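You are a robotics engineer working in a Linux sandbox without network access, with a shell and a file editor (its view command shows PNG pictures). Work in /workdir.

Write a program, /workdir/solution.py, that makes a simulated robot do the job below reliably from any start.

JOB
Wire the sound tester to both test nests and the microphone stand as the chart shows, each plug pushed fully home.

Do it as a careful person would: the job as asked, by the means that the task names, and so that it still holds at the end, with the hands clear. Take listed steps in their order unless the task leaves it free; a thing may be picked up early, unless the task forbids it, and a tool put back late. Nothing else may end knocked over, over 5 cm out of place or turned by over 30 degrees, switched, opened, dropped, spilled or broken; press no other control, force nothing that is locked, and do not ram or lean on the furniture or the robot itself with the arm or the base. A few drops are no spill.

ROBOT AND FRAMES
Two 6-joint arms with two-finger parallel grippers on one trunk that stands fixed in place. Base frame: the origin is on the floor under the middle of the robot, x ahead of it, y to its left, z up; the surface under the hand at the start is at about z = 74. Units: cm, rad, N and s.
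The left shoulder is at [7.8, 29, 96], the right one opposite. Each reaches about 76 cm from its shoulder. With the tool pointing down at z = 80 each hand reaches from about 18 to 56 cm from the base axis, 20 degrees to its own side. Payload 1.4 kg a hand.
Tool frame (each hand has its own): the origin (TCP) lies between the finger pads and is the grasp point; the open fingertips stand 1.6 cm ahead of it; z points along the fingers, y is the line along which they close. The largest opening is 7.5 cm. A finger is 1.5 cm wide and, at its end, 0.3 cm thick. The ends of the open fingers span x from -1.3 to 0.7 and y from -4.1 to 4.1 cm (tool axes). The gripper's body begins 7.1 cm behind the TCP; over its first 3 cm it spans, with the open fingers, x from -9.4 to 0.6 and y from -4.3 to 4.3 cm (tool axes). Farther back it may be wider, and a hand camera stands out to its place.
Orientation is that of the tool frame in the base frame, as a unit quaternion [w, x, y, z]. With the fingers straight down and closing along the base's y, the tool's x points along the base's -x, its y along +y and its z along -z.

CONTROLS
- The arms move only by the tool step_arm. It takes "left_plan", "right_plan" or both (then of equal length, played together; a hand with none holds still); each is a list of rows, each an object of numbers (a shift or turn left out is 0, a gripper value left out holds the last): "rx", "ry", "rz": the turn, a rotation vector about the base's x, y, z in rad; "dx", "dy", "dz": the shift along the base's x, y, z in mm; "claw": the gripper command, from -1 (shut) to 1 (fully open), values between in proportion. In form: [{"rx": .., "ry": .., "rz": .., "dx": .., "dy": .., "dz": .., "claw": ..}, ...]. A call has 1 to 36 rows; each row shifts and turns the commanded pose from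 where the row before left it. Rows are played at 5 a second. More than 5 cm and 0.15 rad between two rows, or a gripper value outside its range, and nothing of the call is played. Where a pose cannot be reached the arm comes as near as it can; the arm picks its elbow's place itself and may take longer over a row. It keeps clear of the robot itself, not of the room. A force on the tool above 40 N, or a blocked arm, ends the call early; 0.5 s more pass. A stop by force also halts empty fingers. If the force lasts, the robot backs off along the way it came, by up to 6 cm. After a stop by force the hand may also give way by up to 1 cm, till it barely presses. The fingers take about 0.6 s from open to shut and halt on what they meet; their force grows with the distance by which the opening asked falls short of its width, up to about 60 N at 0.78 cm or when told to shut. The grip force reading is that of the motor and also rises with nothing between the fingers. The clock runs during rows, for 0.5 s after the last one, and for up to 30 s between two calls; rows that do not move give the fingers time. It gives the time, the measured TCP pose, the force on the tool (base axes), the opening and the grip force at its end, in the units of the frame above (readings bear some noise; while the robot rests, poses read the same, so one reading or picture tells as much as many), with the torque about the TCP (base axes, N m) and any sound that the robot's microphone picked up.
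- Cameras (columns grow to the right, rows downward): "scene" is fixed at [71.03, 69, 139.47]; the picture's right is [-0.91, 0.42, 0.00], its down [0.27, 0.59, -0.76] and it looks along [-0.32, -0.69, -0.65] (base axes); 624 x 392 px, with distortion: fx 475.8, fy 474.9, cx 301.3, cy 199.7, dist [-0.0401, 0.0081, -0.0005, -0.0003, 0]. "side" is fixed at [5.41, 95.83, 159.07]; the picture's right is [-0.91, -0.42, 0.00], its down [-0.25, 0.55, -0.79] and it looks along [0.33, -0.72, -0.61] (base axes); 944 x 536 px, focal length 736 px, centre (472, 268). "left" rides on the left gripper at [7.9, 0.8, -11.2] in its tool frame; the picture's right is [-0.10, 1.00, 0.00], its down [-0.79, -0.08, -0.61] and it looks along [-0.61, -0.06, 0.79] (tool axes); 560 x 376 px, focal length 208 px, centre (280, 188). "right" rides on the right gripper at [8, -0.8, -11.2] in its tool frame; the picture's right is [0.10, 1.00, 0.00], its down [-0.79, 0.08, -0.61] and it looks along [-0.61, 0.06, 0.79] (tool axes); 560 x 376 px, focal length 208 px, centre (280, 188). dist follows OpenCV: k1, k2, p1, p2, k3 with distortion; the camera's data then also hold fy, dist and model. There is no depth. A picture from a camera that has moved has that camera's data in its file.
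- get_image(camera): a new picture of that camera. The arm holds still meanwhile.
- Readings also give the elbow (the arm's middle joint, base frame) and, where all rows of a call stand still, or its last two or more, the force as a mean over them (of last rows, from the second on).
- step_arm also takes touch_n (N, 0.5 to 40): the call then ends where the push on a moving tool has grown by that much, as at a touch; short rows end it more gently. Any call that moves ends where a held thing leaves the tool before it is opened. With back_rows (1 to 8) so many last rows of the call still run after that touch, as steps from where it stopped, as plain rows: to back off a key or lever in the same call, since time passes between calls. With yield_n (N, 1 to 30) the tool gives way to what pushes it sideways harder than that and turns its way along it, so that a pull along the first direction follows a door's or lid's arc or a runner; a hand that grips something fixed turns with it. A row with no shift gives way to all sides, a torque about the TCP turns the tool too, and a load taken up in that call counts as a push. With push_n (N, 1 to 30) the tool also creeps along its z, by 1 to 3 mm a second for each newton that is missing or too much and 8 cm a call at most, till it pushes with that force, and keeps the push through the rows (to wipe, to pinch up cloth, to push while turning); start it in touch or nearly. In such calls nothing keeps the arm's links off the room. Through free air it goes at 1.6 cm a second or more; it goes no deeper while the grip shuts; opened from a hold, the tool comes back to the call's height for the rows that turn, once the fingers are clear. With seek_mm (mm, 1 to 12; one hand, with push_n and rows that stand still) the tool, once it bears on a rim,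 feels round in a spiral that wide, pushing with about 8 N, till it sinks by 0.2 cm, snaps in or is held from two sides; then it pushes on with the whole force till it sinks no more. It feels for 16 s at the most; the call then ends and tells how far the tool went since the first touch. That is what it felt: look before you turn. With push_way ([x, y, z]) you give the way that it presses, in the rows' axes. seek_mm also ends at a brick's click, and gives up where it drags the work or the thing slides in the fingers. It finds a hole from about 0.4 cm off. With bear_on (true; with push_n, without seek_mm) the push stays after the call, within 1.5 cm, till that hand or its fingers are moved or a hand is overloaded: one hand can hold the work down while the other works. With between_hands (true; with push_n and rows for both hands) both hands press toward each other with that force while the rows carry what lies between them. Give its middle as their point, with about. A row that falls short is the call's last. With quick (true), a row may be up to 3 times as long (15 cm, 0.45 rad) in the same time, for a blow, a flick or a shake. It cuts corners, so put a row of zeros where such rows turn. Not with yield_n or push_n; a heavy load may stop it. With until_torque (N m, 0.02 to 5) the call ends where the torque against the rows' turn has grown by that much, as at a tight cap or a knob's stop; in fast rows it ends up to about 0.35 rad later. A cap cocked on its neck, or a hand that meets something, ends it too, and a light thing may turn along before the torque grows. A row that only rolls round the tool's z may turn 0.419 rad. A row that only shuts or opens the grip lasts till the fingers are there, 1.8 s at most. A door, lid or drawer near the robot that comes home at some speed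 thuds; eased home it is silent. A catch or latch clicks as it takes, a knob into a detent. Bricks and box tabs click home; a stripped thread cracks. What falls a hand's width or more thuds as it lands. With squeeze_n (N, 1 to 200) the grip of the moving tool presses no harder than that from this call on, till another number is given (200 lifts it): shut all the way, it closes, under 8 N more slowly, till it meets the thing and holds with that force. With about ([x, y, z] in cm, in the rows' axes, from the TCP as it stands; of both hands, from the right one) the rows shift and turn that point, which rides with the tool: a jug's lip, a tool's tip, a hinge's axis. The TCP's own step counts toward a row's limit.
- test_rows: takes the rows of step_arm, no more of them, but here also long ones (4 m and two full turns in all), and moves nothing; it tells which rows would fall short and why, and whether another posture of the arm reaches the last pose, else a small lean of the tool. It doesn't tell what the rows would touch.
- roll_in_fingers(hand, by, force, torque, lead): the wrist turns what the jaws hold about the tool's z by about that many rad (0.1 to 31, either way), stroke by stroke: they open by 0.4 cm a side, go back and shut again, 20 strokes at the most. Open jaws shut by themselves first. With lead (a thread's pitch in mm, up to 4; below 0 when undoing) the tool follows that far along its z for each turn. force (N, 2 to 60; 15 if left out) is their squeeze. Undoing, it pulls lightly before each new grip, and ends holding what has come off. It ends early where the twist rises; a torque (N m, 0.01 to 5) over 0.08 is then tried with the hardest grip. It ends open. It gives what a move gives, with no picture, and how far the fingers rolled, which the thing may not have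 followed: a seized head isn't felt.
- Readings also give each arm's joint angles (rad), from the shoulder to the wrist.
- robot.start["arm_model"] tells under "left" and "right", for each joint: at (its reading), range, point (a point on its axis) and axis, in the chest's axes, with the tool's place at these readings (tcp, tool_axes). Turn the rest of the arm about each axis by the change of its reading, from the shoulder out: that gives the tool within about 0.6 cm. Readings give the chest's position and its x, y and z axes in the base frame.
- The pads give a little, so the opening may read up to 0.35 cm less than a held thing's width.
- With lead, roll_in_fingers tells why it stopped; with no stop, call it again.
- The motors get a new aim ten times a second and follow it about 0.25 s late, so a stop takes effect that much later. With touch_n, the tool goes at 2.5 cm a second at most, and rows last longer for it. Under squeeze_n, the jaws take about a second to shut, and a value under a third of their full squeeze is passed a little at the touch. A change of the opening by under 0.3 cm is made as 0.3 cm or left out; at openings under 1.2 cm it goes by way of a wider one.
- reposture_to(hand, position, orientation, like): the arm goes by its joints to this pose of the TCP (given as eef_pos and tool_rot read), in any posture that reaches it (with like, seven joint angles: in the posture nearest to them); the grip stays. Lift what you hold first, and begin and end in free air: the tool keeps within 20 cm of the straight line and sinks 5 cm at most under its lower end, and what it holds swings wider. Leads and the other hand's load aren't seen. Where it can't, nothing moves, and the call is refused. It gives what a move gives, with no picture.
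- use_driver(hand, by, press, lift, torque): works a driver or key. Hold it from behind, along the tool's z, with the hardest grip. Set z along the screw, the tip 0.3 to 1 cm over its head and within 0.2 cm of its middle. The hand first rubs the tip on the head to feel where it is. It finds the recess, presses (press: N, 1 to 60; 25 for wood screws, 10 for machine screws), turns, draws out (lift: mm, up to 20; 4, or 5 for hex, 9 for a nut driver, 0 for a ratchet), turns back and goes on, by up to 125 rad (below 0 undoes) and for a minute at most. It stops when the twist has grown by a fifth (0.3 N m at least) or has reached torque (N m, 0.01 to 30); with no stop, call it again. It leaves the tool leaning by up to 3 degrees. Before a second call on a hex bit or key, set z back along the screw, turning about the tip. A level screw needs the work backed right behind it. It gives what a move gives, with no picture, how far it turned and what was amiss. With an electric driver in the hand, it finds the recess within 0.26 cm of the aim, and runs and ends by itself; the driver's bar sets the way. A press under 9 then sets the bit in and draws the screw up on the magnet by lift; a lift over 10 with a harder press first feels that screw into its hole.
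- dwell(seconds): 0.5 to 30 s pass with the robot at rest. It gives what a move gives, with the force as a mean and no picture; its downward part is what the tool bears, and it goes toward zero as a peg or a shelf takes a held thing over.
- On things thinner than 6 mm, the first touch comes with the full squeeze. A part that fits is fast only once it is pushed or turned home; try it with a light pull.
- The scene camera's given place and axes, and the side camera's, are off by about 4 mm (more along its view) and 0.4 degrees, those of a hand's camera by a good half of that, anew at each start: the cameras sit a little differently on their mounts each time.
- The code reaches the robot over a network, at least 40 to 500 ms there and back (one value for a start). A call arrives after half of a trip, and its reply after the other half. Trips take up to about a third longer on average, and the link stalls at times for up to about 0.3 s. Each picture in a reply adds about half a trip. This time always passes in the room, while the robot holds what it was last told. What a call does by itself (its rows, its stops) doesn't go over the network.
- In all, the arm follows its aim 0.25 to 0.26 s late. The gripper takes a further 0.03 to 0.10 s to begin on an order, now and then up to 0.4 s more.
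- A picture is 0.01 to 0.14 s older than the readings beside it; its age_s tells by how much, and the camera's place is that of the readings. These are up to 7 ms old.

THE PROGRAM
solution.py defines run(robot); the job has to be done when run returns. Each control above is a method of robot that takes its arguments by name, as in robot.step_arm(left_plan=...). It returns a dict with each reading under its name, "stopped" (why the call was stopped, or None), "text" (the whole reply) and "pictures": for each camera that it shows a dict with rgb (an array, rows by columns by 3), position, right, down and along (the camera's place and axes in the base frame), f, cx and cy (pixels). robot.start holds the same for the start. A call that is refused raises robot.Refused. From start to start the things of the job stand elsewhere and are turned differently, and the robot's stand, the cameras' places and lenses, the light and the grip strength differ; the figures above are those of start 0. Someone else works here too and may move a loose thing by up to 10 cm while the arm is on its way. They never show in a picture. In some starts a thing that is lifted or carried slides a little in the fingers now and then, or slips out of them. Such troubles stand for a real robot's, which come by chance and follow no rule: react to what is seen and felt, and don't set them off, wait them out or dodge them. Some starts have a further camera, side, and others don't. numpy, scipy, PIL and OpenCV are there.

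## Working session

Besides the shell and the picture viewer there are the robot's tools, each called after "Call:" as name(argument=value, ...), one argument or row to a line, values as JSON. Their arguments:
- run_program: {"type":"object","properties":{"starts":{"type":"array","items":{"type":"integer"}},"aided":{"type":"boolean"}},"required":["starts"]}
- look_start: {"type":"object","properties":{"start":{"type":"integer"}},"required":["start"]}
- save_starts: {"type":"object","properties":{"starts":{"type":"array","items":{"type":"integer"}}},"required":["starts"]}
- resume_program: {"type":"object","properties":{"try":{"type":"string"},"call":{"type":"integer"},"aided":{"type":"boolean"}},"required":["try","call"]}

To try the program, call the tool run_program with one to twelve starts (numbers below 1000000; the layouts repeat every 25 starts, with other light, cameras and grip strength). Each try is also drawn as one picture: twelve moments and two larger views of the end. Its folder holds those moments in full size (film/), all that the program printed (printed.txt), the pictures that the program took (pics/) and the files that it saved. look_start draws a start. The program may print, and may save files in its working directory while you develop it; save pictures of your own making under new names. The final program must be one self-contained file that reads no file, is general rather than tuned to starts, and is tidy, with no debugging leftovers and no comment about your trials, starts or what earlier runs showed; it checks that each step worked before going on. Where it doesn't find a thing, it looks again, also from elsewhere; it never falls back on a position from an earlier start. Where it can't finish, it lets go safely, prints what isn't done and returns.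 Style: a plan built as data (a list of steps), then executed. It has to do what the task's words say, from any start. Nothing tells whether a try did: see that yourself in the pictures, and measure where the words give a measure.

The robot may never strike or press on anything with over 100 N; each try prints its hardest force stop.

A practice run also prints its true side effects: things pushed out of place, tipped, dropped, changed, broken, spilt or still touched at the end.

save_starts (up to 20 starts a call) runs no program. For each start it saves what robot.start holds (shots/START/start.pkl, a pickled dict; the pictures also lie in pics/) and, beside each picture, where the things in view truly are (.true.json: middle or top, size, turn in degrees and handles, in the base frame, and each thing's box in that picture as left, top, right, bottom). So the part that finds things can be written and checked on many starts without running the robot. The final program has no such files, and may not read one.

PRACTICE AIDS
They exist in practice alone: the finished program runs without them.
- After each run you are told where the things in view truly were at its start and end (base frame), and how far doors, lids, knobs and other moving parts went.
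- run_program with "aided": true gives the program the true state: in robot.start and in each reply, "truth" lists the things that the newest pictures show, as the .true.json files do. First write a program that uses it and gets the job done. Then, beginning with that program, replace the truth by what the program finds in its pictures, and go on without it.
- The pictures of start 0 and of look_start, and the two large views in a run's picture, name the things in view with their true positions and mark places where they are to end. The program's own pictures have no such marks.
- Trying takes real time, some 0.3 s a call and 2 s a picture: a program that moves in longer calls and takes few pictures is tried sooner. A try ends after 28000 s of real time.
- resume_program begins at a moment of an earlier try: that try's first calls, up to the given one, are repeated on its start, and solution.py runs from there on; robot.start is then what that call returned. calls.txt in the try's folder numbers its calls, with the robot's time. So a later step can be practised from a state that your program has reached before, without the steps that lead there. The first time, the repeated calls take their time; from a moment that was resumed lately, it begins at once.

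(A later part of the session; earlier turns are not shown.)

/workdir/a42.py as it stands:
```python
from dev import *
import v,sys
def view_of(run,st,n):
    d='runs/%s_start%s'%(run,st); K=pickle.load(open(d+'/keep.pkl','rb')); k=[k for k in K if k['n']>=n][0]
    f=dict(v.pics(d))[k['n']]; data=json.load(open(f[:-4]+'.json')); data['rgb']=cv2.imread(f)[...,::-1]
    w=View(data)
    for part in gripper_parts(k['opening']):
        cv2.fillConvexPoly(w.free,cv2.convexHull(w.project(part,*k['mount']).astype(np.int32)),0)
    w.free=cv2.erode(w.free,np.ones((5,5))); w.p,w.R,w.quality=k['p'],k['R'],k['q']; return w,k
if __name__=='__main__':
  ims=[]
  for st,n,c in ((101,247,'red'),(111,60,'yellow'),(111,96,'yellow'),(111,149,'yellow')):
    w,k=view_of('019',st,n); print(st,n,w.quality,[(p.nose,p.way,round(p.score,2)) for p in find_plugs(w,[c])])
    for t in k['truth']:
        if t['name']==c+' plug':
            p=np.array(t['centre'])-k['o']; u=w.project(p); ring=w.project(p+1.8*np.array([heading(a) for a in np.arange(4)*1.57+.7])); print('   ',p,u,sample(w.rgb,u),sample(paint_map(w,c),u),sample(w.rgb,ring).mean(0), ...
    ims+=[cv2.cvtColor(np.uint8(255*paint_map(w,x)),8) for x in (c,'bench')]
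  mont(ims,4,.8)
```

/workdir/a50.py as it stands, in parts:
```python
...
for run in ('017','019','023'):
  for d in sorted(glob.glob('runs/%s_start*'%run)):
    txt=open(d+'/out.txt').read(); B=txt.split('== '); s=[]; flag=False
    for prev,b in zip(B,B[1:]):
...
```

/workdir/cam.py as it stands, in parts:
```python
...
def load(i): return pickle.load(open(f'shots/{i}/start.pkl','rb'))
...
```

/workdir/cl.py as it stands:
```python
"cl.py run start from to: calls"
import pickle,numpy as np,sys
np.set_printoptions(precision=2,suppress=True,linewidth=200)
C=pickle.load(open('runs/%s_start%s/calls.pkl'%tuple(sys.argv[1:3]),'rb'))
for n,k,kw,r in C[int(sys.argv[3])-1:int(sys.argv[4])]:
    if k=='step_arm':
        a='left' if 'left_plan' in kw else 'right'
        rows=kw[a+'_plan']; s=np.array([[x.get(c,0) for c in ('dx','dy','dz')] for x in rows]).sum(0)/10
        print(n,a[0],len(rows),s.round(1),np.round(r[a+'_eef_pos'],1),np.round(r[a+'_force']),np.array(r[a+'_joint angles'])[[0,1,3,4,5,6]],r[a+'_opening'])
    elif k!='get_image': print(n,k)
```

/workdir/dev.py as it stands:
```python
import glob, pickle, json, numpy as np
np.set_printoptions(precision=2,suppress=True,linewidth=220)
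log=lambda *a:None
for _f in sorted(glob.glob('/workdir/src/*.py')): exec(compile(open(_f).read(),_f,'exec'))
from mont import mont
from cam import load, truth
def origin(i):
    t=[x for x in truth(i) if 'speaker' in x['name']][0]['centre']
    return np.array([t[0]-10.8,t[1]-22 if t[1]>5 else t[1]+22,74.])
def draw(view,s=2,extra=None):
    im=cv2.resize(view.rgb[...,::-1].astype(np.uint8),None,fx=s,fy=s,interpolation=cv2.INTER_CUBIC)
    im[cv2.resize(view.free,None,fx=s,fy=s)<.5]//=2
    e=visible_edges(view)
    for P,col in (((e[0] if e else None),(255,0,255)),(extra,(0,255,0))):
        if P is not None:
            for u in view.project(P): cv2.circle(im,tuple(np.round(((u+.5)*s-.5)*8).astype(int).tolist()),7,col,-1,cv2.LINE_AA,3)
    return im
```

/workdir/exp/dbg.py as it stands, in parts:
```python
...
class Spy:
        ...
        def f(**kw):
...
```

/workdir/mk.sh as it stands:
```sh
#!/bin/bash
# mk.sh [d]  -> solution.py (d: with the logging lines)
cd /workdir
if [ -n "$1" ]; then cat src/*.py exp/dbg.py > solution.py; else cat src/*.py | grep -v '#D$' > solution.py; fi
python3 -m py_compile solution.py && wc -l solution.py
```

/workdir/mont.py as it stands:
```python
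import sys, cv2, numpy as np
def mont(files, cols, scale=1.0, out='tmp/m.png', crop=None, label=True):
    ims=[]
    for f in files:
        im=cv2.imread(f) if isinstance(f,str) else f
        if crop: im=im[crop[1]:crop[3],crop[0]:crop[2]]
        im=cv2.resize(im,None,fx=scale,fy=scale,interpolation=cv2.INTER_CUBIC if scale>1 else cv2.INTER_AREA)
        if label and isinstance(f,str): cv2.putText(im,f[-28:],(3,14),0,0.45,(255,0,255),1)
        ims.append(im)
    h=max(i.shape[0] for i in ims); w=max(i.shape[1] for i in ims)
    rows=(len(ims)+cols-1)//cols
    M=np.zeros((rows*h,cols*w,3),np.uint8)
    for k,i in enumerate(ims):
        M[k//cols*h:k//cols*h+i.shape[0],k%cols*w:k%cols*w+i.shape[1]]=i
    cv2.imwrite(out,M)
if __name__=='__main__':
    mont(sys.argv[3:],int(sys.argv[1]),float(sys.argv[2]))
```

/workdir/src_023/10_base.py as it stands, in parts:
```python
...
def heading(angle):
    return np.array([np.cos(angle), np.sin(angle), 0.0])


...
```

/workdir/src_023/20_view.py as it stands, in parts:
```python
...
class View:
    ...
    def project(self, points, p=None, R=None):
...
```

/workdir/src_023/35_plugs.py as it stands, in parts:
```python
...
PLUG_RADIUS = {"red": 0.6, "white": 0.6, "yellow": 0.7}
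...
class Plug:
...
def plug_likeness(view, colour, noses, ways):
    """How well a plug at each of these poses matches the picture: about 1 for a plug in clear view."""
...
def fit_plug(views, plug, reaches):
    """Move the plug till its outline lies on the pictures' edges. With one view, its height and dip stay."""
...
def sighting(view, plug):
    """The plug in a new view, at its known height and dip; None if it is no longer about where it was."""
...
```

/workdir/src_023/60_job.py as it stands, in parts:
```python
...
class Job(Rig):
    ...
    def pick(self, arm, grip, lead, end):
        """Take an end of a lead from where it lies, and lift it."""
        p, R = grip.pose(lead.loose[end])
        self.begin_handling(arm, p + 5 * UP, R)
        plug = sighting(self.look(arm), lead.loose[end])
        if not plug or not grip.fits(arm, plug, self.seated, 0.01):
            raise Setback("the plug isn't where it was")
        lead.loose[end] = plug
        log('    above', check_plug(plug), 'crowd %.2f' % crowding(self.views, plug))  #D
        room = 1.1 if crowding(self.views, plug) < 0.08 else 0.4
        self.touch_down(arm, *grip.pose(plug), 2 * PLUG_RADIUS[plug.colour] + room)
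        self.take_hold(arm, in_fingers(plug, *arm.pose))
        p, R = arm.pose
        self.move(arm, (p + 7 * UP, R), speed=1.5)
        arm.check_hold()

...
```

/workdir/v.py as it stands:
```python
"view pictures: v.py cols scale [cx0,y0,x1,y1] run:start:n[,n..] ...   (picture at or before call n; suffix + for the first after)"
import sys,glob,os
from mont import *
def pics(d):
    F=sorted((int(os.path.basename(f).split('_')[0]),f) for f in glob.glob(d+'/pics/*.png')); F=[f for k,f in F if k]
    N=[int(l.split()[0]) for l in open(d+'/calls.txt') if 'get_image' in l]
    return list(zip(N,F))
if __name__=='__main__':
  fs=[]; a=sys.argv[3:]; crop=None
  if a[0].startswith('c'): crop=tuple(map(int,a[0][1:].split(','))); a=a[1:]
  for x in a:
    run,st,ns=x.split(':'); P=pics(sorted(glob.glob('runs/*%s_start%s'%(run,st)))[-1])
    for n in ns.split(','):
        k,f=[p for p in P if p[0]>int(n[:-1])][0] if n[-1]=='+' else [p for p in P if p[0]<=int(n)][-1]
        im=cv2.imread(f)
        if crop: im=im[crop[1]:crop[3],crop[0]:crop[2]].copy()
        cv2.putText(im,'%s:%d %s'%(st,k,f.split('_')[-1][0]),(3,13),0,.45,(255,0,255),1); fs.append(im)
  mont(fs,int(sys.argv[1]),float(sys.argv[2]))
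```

```bash
cd /workdir; cat > a51.py <<'E'
from a42 import *
import glob,re
ims=[]
for run in ('017','019','023'):
  for d in sorted(glob.glob('runs/%s_start*'%run)):
    st=d.split('start')[1]; seen=0
    for b in open(d+'/out.txt').read().split('== ')[1:]:
        if "isn't where it was" not in b: continue
        seen+=1
        if seen>3: continue
        m=re.search(r'(roll|relocate) (\w+) (\S+) (\w+) #(\d+) (\w)\((.*?)\)(\S+).*est (\S+)',b); ins=re.search(r'inspect.*?\] (\[.*?\])',b).group(1)
        x,y,yaw=map(float,m.group(7).split(',')); c={'r':'red','w':'white','y':'yellow'}[m.group(6)]
        w,k=view_of(run,st,int(m.group(5))+1)
        pl=Plug(c,np.array([x,y,PLUG_RADIUS[c]]),-heading(np.radians(yaw)))
        T=[np.array(t['centre'])-k['o'] for t in k['truth'] if t['name']==c+' plug']; t=min(T,key=lambda t:np.linalg.norm(t-pl.middle)) if T else None
        s=sighting(w,pl); f,e=fit_plug([w],pl,(4,3,2,2))
        print(st,k['n'],m.group(1)[:3],m.group(3),m.group(4)[0],c[0],m.group(7),m.group(8),ins,'true-exp',None if t is None else (t-pl.middle).round(1),'sight',s and round(s.score,2),'fit',(f.middle-t).round(1),'edges %.2f like %.2f'%(e,plug_likeness(w,c,f.nose[None],f.way[None])[0]))
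        if seen<3 and len(ims)<16:
            u=w.project(pl.middle); im=cv2.getRectSubPix(np.uint8(w.rgb[...,::-1]),(120,120),tuple(map(float,u))); im=cv2.resize(im,None,fx=1.6,fy=1.6); cv2.putText(im,'%s:%d'%(st,k['n']),(2,12),0,.45,(255,0,255),1); ims.append(im)
mont(ims,8,1)
E
python3 a51.py
```

```text
46 928 rol 0.0 F w -22.0,-5.1,-11 0.35 [False, False] true-exp [20.5  5.4  5.5] sight None fit [-20.5  -5.3  -5.5] edges 0.33 like 0.22
46 953 rel 0.0 T w -18.9,-5.8,167 0.37 [False, False] true-exp [20.4  5.5  5.5] sight None fit [-20.3  -5.4  -5.5] edges 0.13 like 0.20
46 978 rel -0.3 T w -19.1,-5.8,167 0.37 [False, False] true-exp [20.6  5.5  5.5] sight None fit [-20.6  -5.4  -5.5] edges 0.20 like 0.11
59 695 rol 0.0 F w -28.7,2.5,16 0.88 [True, True] true-exp [-0.2 -0.2 -0. ] sight None fit [0.2 0.2 0. ] edges 0.00 like 0.02
101 247 rol 0.3 F r -12.5,21.2,1 1.04 [True, True] true-exp [ 0. -0. -0.] sight 1.05 fit [-0.  0.  0.] edges 1.00 like 1.05
101 259 rel 0.6 F r -12.5,21.2,1 1.04 [True, True] true-exp [ 0. -0. -0.] sight 0.94 fit [-0. -0.  0.] edges 1.00 like 0.94
101 271 rel 0.9 F r -12.5,21.2,1 1.05 [True, True] true-exp [ 0. -0. -0.] sight 0.81 fit [-0.1 -0.1  0. ] edges 1.00 like 0.81
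109 318 rol 0.0 F w -28.8,2.3,17 0.96 [True, True] true-exp [-0.1 -0.  -0. ] sight None fit [ 0.1  0.  -0. ] edges 0.10 like 0.02
111 60 rol 0.0 F y -20.9,-33.5,57 0.83 [False, True] true-exp [-0.6 -0.7  0.2] sight 0.66 fit [ 1.1  0.9 -0.2] edges 0.53 like 0.00
111 72 rol -0.3 F y -20.9,-33.4,57 0.83 [False, True] true-exp [-0.6 -0.8  0.2] sight 0.98 fit [ 0.5  1.  -0.2] edges 1.00 like 0.99
111 96 rol 0.0 F y -21.2,-29.6,48 0.82 [True, True] true-exp [-0.7 -0.7  0. ] sight 0.87 fit [0.7 0.8 0. ] edges 1.00 like 0.87
112 513 rel 0.6 F r -9.1,-6.9,-36 0.68 [True, True] true-exp [-0.2  0.1  1.1] sight 0.66 fit [ 0.7 -0.4 -1.1] edges 0.67 like 0.87
112 527 rel 0.9 F r -9.2,-6.9,-36 0.71 [True, True] true-exp [-0.1  0.1  1.1] sight 0.6 fit [ 0.8 -0.4 -1.1] edges 0.63 like 0.83
112 883 rel -0.3 T r -9.0,-7.0,-40 0.74 [True, True] true-exp [-0.1 -0.   0.9] sight 0.86 fit [ 0.1  0.1 -0.9] edges 0.73 like 0.97
117 625 rol 0.3 F w -9.9,0.2,25 0.92 [False, False] true-exp [-0.2 -0.2 -0. ] sight None fit [0.2 0.2 0. ] edges 0.00 like 0.10
117 638 rol 0.3 F w -8.0,7.4,9 0.71 [True, True] true-exp [-0.7 -0.1  1.7] sight 0.44 fit [ 1.2  0.2 -1.7] edges 0.67 like 0.75
212 195 rel 0.0 T r -7.0,-12.0,-9 0.80 [True, True] true-exp [-0.2 -0.1  0.6] sight 0.96 fit [-0.1  0.1 -0.6] edges 0.87 like 0.95
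212 212 rel 0.0 T r -7.0,-12.0,-9 0.80 [True, True] true-exp [-0.2 -0.1  0.6] sight 0.84 fit [-0.1  0.1 -0.6] edges 0.87 like 0.88
212 229 rel 0.0 T r -7.0,-12.0,-9 0.79 [True, True] true-exp [-0.2 -0.1  0.6] sight 0.89 fit [-0.1  0.1 -0.6] edges 0.83 like 0.85
214 827 rol 0.0 F r -22.6,2.4,52 0.89 [False, True] true-exp [-0.1 -0.2 -0. ] sight None fit [-0.   0.2  0. ] edges 0.90 like 0.82
214 853 rol -0.3 F r -22.7,2.4,53 0.88 [False, True] true-exp [-0.  -0.2 -0. ] sight None fit [0.  0.1 0. ] edges 0.90 like 0.84
214 879 rel 0.0 T r -22.7,2.3,53 0.90 [False, True] true-exp [-0.  -0.1 -0. ] sight None fit [-0.1  0.   0. ] edges 0.73 like 0.68
```

View /workdir/tmp/m.png

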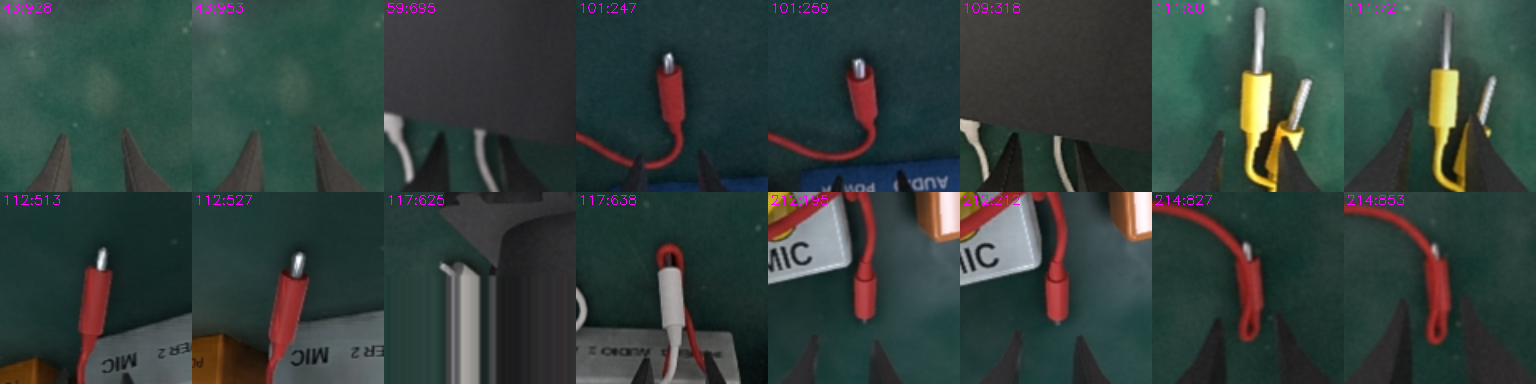

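```bash
cd /workdir; python3 cl.py 023 216 194 216 | cut -c1-170; python3 v.py 3 0.9 023:216:172,186,210+; ls runs/023_start216/film | head -3
```

```text
194 r 16 [-0.3 -0.1  0.1] [52.3 -3.6 79.7] [-5. -2. 14.] [ 0.52  0.72  1.98 -0.56  1.6   0.05] 1.08
195 r 16 [-0.1 -0.  -0.5] [52.3 -3.6 79.6] [-5. -3. 17.] [ 0.53  0.72  1.98 -0.57  1.61  0.05] 1.08
196 r 16 [-1.  -0.6 -1. ] [52.2 -3.6 79.6] [-6. -4. 19.] [ 0.53  0.72  1.98 -0.58  1.61  0.05] 1.08
197 r 8 [ 9.3  5.3 11.1] [52.7 -3.5 80.2] [-8. -6.  7.] [ 0.52  0.72  1.98 -0.58  1.61  0.05] 1.08
198 r 4 [0. 0. 0.] [52.7 -3.4 80.3] [-2. -2.  2.] [ 0.52  0.72  1.98 -0.58  1.61  0.05] 2.39
199 r 7 [-4.7 -2.4  2.5] [48.3 -5.9 81.6] [ 3.  1. -2.] [ 0.53  0.55  2.2  -0.63  1.61  0.05] 2.39
200 r 8 [-6.1 -3.9  7.3] [ 39.6 -10.6  84.5] [ 10.   3. -21.] [0.51 0.39 1.91 0.47 1.54 0.03] 2.42
201 reposture_to
202 reposture_to
203 r 3 [ 0.2  0.5 -0.7] [ 39.3 -10.4  83.5] [-0. -1. -2.] [0.51 0.42 1.91 0.47 1.53 0.03] 2.39
204 r 4 [0. 0. 0.] [ 39.3 -10.4  83.5] [ 1. -1. -2.] [0.51 0.42 1.91 0.47 1.53 0.03] 2.39
205 r 3 [-0.   0.1 -0.3] [ 39.3 -10.4  83.4] [-1. -2. -1.] [0.51 0.42 1.91 0.46 1.53 0.03] 2.39
206 reposture_to
207 r 11 [-5.1  7.4 11.2] [37.3 -6.4 88.7] [  5. -17. -25.] [0.58 0.78 1.14 1.35 1.56 0.66] 2.45
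208 reposture_to
209 reposture_to
210 reposture_to
211 r 6 [-3.8  3.7  7.8] [34.2 -2.9 95.9] [-1.  0. -1.] [0.67 0.65 1.05 1.47 1.52 0.69] 2.36
213 r 17 [-10.3 -35.5   2.2] [ 23.8 -38.   97.7] [-2.  2. -3.] [-0.4  -0.1   1.94  1.33  1.58 -0.06] 2.36
214 l 15 [ 15.  -27.2 -12.8] [38.8 11.4 86. ] [-4.  2.  0.] [0.46 0.73 1.34 1.18 1.56 0.5 ] 2.42
216 l 11 [  0.1 -19.5  -0.1] [38.8 -8.3 86.2] [-4.  6. -1.] [0.87 0.93 0.92 1.09 1.81 0.89] 2.42
00_0s.png
01_45s.png
02_78s.png
```

View /workdir/tmp/m.png

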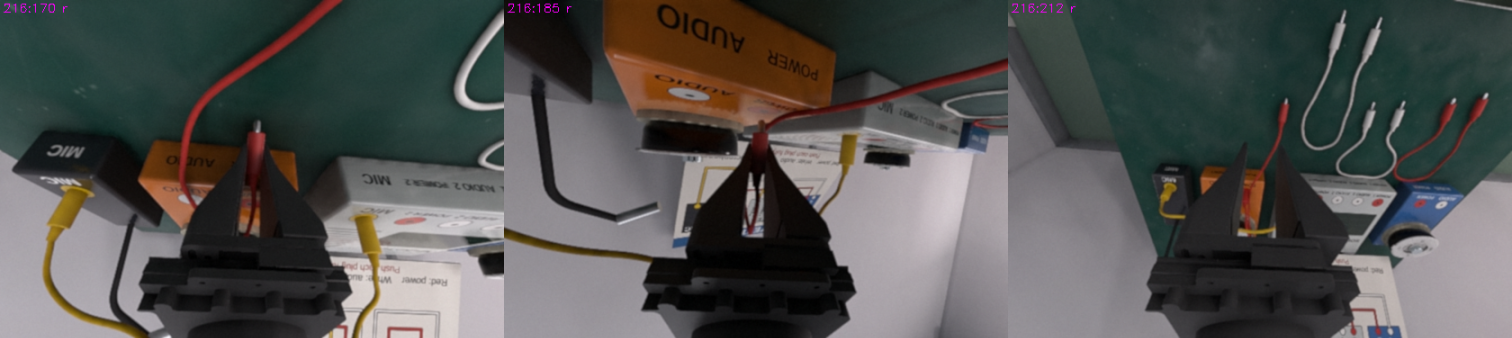

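```bash
cd /workdir; for d in runs/0{17,19,23}_start*; do grep -A14 "== unplug" $d/out.txt | grep "unplug\|survey" | sed 's/\[np.*\]//' | awk -v d=$d '/unplug/{n=$0; f=1; next} f{print d, n, $0; f=0}'; done | cut -c1-220; cat src/40_arm.py | sed -n 1,176p
```

```text
runs/017_start38 == unplug tester AUDIO 2   survey 6  #1009 w (-24,19,-45)0.0 (-4,1,50)0.8 | w (-4,0,-25)0.9
runs/017_start38 == unplug tester AUDIO 1   survey 1  #1047 w (-20,3,-70)0.9 (-16,8,65)1.0 | w (-22,19,44)0.9 (-19,12,78)1.0
runs/017_start38 == unplug tester AUDIO 2   survey 1  #1308 w (-22,19,-57)0.8 (-18,8,61)0.9
runs/017_start46 == unplug nest 2 AUDIO   survey 6  #1017 w (-24,-32,45)0.0 (-20,-27,28)0.9
runs/019_start102 == unplug tester AUDIO 1   survey 1  #888 w (-24,13,-26)0.8 (-21,4,129)0.9
runs/019_start112 == unplug tester POWER 2   survey 6  #949 r (-24,14,-45)0.0 (-13,-0,-50)0.8
runs/019_start113 == unplug tester AUDIO 1   survey 6  #722 w (-24,19,-45)0.0 (-21,15,2)1.0
runs/023_start213 == unplug nest 2 POWER   survey 1  #819 r (-23,-32,35)0.8 (-17,-22,-110)1.0
runs/023_start214 == unplug tester POWER 2   survey 6  #676 r (-24,19,-45)0.0 (-23,17,31)1.0


# ---------------------------------------------------------------- the arms

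JOINTS = [0, 1, 3, 4, 5, 6]
FINGER = np.array([(0.56, 0, 1.6), (-0.5, 0, 1.6), (0.56, 0.3, 1.6), (-0.5, 0.3, 1.6), (0.56, 2.4, -5.2), (0.6, 0, -7.1),
                   (0.6, 2.5, -7.1), (-8.2, 0, -7.1), (-8.2, 2.5, -7.1), (-2.4, 0.5, -0.5), (-4.1, 1.0, -2.5)])
FINGER_LINES = np.array([((0.55, 2.39, -5.16), (0.56, 0.735, -1.23)), ((0.56, 0.735, -1.23), (0.56, 0.25, 1.49)),
                         ((-0.85, -0.02, 1.25), (-4.12, 0.165, -2.5))])
PALM = np.array(list(itertools.product(np.linspace(-9.4, 0.6, 4), (-4.3, 0, 4.3), (-7.1, -9.0, -11.0, -13.0))))
WRIST = np.array([-4.4, 0, -16.65])


def gripper_parts(opening):
    """Corners of the two fingers and of the palm, in the tool's frame."""
    return [(FINGER + [0, opening / 2, 0]) * [1, side, 1] for side in (-1, 1)] + [PALM]


class Arm:
    """One arm's kinematics: as its motors read them, and as they truly are in the station's frame."""

    def __init__(self, name, start):
        model, chest = start["arm_model"][name], np.array(start["chest position"])
        axes = np.array(start["chest axes"])
        self.name, self.side = name, 1 if name == "left" else -1
        self.zero, self.limits = np.array(model["at"])[JOINTS], np.array(model["range"])[JOINTS]
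        self.pivots = chest + np.array(model["point"])[JOINTS] @ axes
        self.axes = unit(np.array(model["axis"])[JOINTS] @ axes)
        self.tool = chest + model["tcp"] @ axes, Rotation.from_matrix((model["tool_axes"] @ axes).T).as_matrix()
        self.take_reading(start)
        camera, (p, R, _) = View(start["pictures"][name]), self.as_read(self.q)
        self.mount = self.given_mount = R.T @ (camera.p - p), R.T @ camera.R
        self.mount_quality = 0.3
        self.errors = np.zeros(10)  # of the six joints, then the base's place and heading in the station's frame
        self.doubt = np.diag([0.04] * 6 + [1.0, 1.0, 0.7, 0.01]) ** 2
        self.seen_at = self.q
        self.command = p, R
        self.sag = np.zeros(6)  # what the joints need on top of their aim to carry the arm
        self.held = None  # the plug in the fingers, in the tool's frame

    def take_reading(self, reply):
        w, *xyz = reply[self.name + "_tool_rot"]
        self.q = self.solve(np.array(reply[self.name + "_eef_pos"]), Rotation.from_quat([*xyz, w]).as_matrix(),
                            np.array(reply[self.name + "_joint angles"])[JOINTS], self.as_read)[0]
        self.opening, self.force = reply[self.name + "_opening"], np.linalg.norm(reply[self.name + "_force"])

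    def holds(self):
        return self.held is not None and self.opening > 2 * PLUG_RADIUS[self.held.colour] - 0.4

    def check_hold(self):
        if not self.holds():
            raise Setback("there is no plug between the fingers")

    def as_read(self, q):
        """The tool's place, axes and Jacobian in the base frame."""
        R, shift, pivots, axes = np.eye(3), np.zeros(3), [], []
        for pivot, axis, angle in zip(self.pivots, self.axes, q - self.zero):
            pivots.append(R @ pivot + shift)
            axes.append(R @ axis)
            R = R @ turn(axis * angle)
            shift = pivots[-1] - R @ pivot
        p = R @ self.tool[0] + shift
        return p, R @ self.tool[1], np.c_[np.cross(axes, p - pivots), axes].T

    def truly(self, q):
        """The tool's place, axes and Jacobian in the station's frame."""
        p, R, J = self.as_read(q + self.errors[:6])
        base = turn(UP * self.errors[9])
        return base @ p + self.errors[6:9], base @ R, np.r_[base @ J[:3], base @ J[3:]]

    @property
    def pose(self):
        return self.truly(self.q)[:2]

    def solve(self, p, R, q, model=None):
        """The joint angles that come nearest to a pose, and by how much they miss it."""
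        scale, (low, high), best = np.repeat([1.0, 20.0], 3), self.limits.T, (q, np.inf)
        for _ in range(40):
            now_p, now_R, J = (model or self.truly)(q)
            miss, J = np.r_[p - now_p, turn_between(now_R, R)] * scale, J * scale[:, None]
            size = np.linalg.norm(miss)
            gain, best = best[1] - size, (q, size) if size < best[1] else best
            if size < 0.003 or abs(gain) < 0.001 * size:
                break
            J[:, np.where(J.T @ miss < 0, q <= low, q >= high)] = 0
            step = np.linalg.solve(J.T @ J + (0.3 + 20 * size) * np.eye(6), J.T @ miss)
            q = np.clip(q + step / max(1, np.abs(step).max() / 0.4), low, high)
        return best

    def from_base(self, point):
        return turn(UP * self.errors[9]) @ point + self.errors[6:9]

    def from_shoulder(self, point):
        return (point - self.from_base(self.pivots[0]))[:2]

    def bearing(self, point):
        return np.arctan2(*self.from_shoulder(point)[::-1])

    def reaches(self, pose, margin=0.05):
        """Whether a pose lies within the joints' ranges, and not too far across in front of the trunk."""
        q, miss = self.solve(*pose, self.zero)
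        across = -self.side * wrap(self.bearing(pose[0] + pose[1] @ WRIST) - self.errors[9])
        return miss < 0.05 and np.abs(q[:, None] - self.limits).min() > margin and across < 1.05 - margin

    def bulk(self, p, R, opening):
        """Points on the gripper, and on the wrist's motor, which stands out in the arm's plane."""
        wrist = p + R @ WRIST
        aside = heading(self.bearing(wrist) + np.pi / 2)
        axis = unit(np.cross(R[:, 2], aside))
        motor = [wrist + s * axis + 3 * turn(axis * k * np.pi / 4) @ aside for s in (4, 7, 10) for k in range(8)]
        return np.r_[p + np.concatenate(gripper_parts(opening)) @ R.T, motor]

    def fit_mount(self, picture):
        """Find how the camera sits on the hand from the outline of the empty fingers; the best fit is kept."""
        view, shares = View(picture), np.linspace(0.15, 0.85, 10)[:, None, None]
        start, run = FINGER_LINES[:, 0] + [0, self.opening / 2, 0], FINGER_LINES[:, 1] - FINGER_LINES[:, 0]
        points, tangents = (np.concatenate([m * [1, side, 1] for side in (1, -1)]).reshape(-1, 3)
                            for m in (start + shares * run, unit(run) + 0 * shares))

        def mount(x):
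            return self.given_mount[0] + x[:3], turn(x[3:]) @ self.given_mount[1]

        x = np.zeros(6)
        for reach in (12, 8, 5, 3, 2):
            view.p, view.R = mount(x)
            pixels, normals = across(view, points, tangents)
            offset, weights = find_edges(view, pixels, normals, reach)
            x, _, error = fit_edges(lambda x: view.project(points, *mount(x)), x, np.zeros(6),
                                    np.diag(np.repeat([0.25, 0.003], 3) ** -2.0), pixels + offset[:, None] * normals,
                                    normals, weights, 0.35 * reach + 0.3)
        quality = np.mean((np.abs(error) < 0.5) * weights)
        if quality > self.mount_quality:
            self.mount, self.mount_quality = mount(x), quality

    def place_camera(self, view):
        p, R, _ = self.truly(self.q)
        view.p, view.R = p + R @ self.mount[0], R @ self.mount[1]

    def own_view(self, picture):
        """The hand's picture, placed in the station's frame, with the gripper masked out."""
        view = View(picture)
        R = view.R @ self.given_mount[1].T
        self.q = self.solve(view.p - R @ self.given_mount[0], R, self.q, self.as_read)[0]
        for part in gripper_parts(self.opening):
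            hull = cv2.convexHull(view.project(part, *self.mount).astype(np.int32))
            cv2.fillConvexPoly(view.free, hull, 0)
        view.free = cv2.erode(view.free, np.ones((5, 5)))
        self.place_camera(view)
        return view

    def locate(self, view, loaded=False):
        """Place the view by the station in it, and learn the arm's errors from that unless the arm is bent by a load."""
        drift = 0.002 ** 2 + 0.012 ** 2 * np.linalg.norm(self.q - self.seen_at) + 0.015 ** 2 * loaded
        doubt = self.doubt + np.diag([drift] * 6 + [0] * 4)
        p, _, J = self.truly(self.q)
        H = np.c_[J, np.eye(6)[:, :3], np.r_[np.cross(UP, p - self.errors[6:9]), UP]]
        before = H @ doubt @ H.T
        fits = []
        for reaches, by_colour in (((3, 2, 2), False), ((8, 5, 3, 2, 2), False), ((8, 5, 3, 2, 2), True)):
            self.place_camera(view)
            fits.append(register(view, p, before, reaches, by_colour) + (view.p, view.R))
            if len(fits) > 1 and max(fit[0] for fit in fits) > 0.7:
                break
        quality, change, after, view.p, view.R = max(fits, key=lambda fit: fit[0])
        if quality < 0.58:
            self.place_camera(view)
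        elif not loaded:
            gain = doubt @ H.T @ np.linalg.inv(before)
            self.errors = self.errors + gain @ change
            self.doubt, self.seen_at = doubt - gain @ (before - after) @ gain.T, self.q
        return quality

    def pose_in(self, view):
        """The tool's pose as the view's place gives it."""
        R = view.R @ self.mount[1].T
        return view.p - R @ self.mount[0], R
```

```bash
cd /workdir; python3 v.py 3 0.9 019:113:712,716,722 019:112:939,945 017:38:1001; python3 cl.py 019 113 700 712 | cut -c1-150; python3 - <<'E'
import pickle,numpy as np
for d,n,c in (('019_start113',722,'white'),('019_start112',949,'red'),('017_start38',1009,'white')):
    K=pickle.load(open('/workdir/runs/%s/keep.pkl'%d,'rb'))
    S=set()
    for k in K:
        if n-14<=k['n']<=n:
            S|={(tuple((np.array(t['centre'])-k['o']).round(0)),round(t['tilt'])) for t in k['truth'] if t['name']==c+' plug'}
    print(d,[([float(x) for x in a],b) for a,b in S])
E
```

```text
700 l 6 [ 3.  -0.7  5.4] [48.1 16.  79.4] [-1. -0. -7.] [ 0.32  0.53  2.38 -0.75  1.57 -0.02] 1.08
701 l 5 [ 1.7 -0.9  3. ] [48.1 15.8 79.5] [ -1.   0. -12.] [ 0.33  0.53  2.38 -0.75  1.57 -0.02] 1.08
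702 l 5 [1.3 0.4 2.6] [48.3 15.9 79.7] [ -2.  -1. -14.] [ 0.32  0.52  2.38 -0.75  1.57 -0.02] 1.08
703 l 5 [ 0.7 -1.1  2.9] [54.4 13.7 91.6] [ 0.  0. -1.] [ 0.33  0.42  2.3  -0.96  1.58 -0.02] 1.08
704 l 16 [-7.2  2.7 -9.2] [47.9 16.2 83.3] [ 2.  0. -2.] [ 0.33  0.37  2.36 -0.56  1.59 -0.03] 1.08
705 l 33 [-20.9  -4.5  30.6] [ 26.8  11.4 112.9] [ 2.  1. -3.] [ 1.06 -0.2   1.52  1.34  2.32  0.81] 1.08
706 l 30 [ -1.5  18.2 -36.5] [25.7 29.6 78.1] [-0. -1.  2.] [ 0.17  0.26  2.46  0.49  1.59 -0.66] 1.08
707 l 4 [-0.3 -0.6 -1.1] [25.5 29.5 76.9] [ 1. -0.  2.] [ 0.18  0.3   2.47  0.44  1.58 -0.66] 1.08
708 l 4 [0. 0. 0.] [25.4 29.5 76.9] [ 1. -0.  1.] [ 0.18  0.3   2.47  0.44  1.58 -0.66] 2.38
709 l 7 [0.9 0.  8.1] [25.1 29.6 84.1] [-0. -1. -2.] [ 0.17  0.06  2.37  0.79  1.58 -0.66] 2.38
710 l 13 [ 3.4 -4.2 10.8] [28.8 25.4 95.4] [-3. -0. -2.] [0.17 0.18 1.77 1.36 1.57 0.14] 2.38
712 r 14 [ 4.9 29.4 -3.2] [28.6 -9.  95.2] [-3. -2. -2.] [0.63 0.37 1.53 1.35 1.51 0.64] 2.38
019_start113 [([-3.0, -13.0, 2.0], 50), ([-20.0, 15.0, 1.0], 90), ([0.0, -24.0, 6.0], 2), ([0.0, 0.0, 6.0], 1)]
019_start112 [([0.0, 19.0, 6.0], 2), ([0.0, 9.0, 6.0], 2), ([-15.0, 5.0, 1.0], 80), ([-12.0, -2.0, 1.0], 70)]
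017_start38 [([-17.0, 15.0, 1.0], 90), ([0.0, 4.0, 6.0], 1), ([1.0, -13.0, 2.0], 26), ([-4.0, 1.0, 2.0], 29)]
```

View /workdir/tmp/m.png

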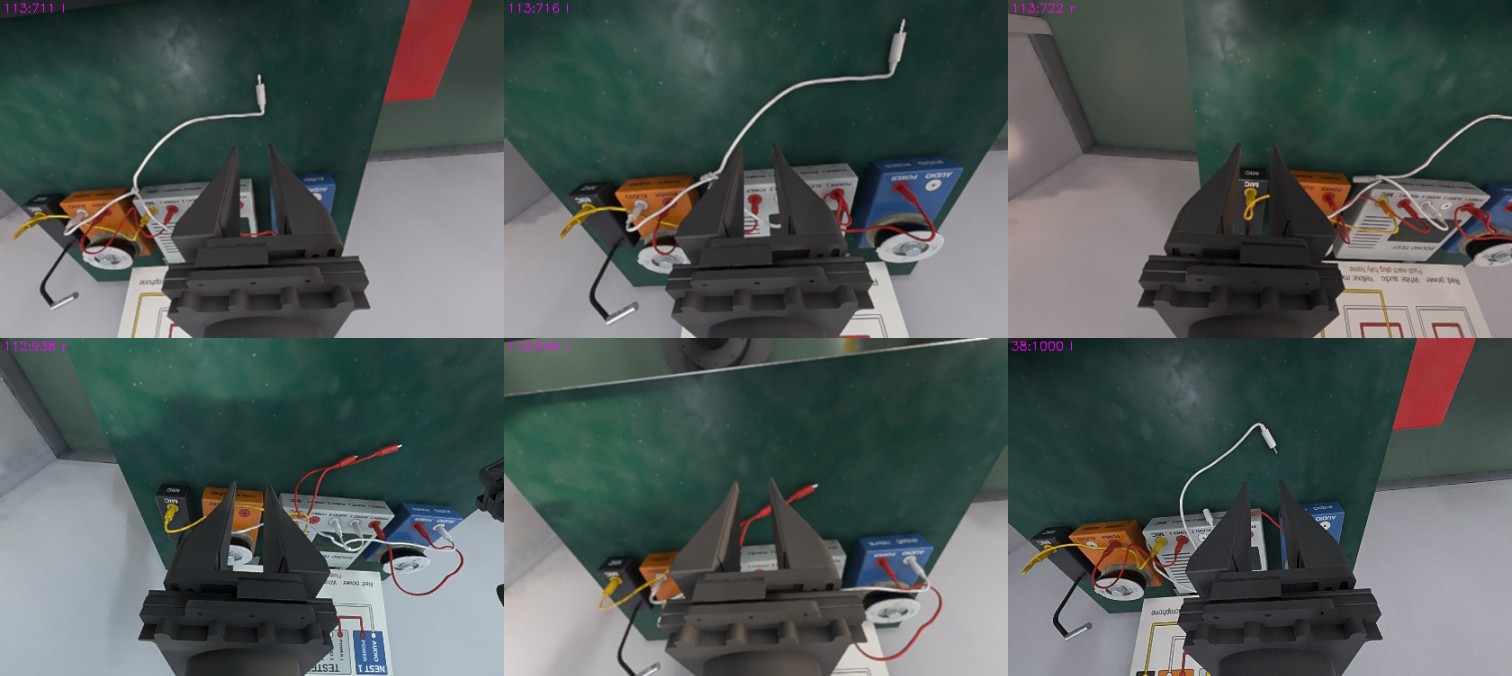

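```bash
cd /workdir; cat res.py; cat dev.py; cat ed.py
```

```text
"res.py run start pic [tries]: build solution.py to resume at the advance whose log block has #pic; prints the call"
import sys,re,os,pickle
run,st,pic=sys.argv[1:4]; d='runs/%s_start%s'%(run,st); B=open(d+'/out.txt').read().split('== ')
i=[k for k,b in enumerate(B) if re.search(r'(roll|relocate).*#%s '%pic,b)][0]
seated=[]
for b in B[1:i]:
    name=b.split('\n')[0].split(' t=')[0]
    if 'snapped True' in b: seated.append(name)
    if name.startswith('unplug') and 'pop' in b: seated.remove(name[7:])
n,last,line=re.findall(r'survey (\d+) .*? #(\d+) (.*)',B[i-1])[-1]
loose=[[None if p=='-' else tuple(map(float,re.match(r'\((.*)\)',p).group(1).split(','))) for p in l.split()[1:]] for l in line.split('|')]
T=open('exp/sweep.py').read(); a=T.index("        for lead in job.leads[:3]"); b=T.index("        for arm in job.arms: job.settle")
socket=B[i].split(' t=')[0]
T=T[:a]+'''        loose=%r
        for lead in job.leads:
            lead.seated=[s for s in %r if s in lead.sockets]
            lead.loose=[p and Plug(lead.colour,np.array([p[0],p[1],.6]),-heading(np.radians(p[2])),.9) for p in loose.pop(0)] if len(lead.seated)<2 else []
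'''%(loose,seated)+T[b:]
T=T.replace("partial(job.join, job.leads[3], False)","partial(job.persist, [l for l in job.leads if %r in l.sockets][0], %s)"%(socket,(sys.argv+['2'])[4]))
os.system('./mk.sh d'); open('solution.py','a').write(T); print(d,'call',int(last)-1,socket,seated,loose)
import glob, pickle, json, numpy as np
np.set_printoptions(precision=2,suppress=True,linewidth=220)
log=lambda *a:None
for _f in sorted(glob.glob('/workdir/src/*.py')): exec(compile(open(_f).read(),_f,'exec'))
from mont import mont
from cam import load, truth
def origin(i):
    t=[x for x in truth(i) if 'speaker' in x['name']][0]['centre']
    return np.array([t[0]-10.8,t[1]-22 if t[1]>5 else t[1]+22,74.])
def draw(view,s=2,extra=None):
    im=cv2.resize(view.rgb[...,::-1].astype(np.uint8),None,fx=s,fy=s,interpolation=cv2.INTER_CUBIC)
    im[cv2.resize(view.free,None,fx=s,fy=s)<.5]//=2
    e=visible_edges(view)
    for P,col in (((e[0] if e else None),(255,0,255)),(extra,(0,255,0))):
        if P is not None:
            for u in view.project(P): cv2.circle(im,tuple(np.round(((u+.5)*s-.5)*8).astype(int).tolist()),7,col,-1,cv2.LINE_AA,3)
    return im
def sub(f,a,b):
    f='/workdir/'+f; s=open(f).read(); assert s.count(a)==1,(f,a,s.count(a)); open(f,'w').write(s.replace(a,b))
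def between(f,a,b,new):
    f='/workdir/'+f; s=open(f).read(); i=s.index(a); j=s.index(b,i); open(f,'w').write(s[:i]+new+s[j:])
```

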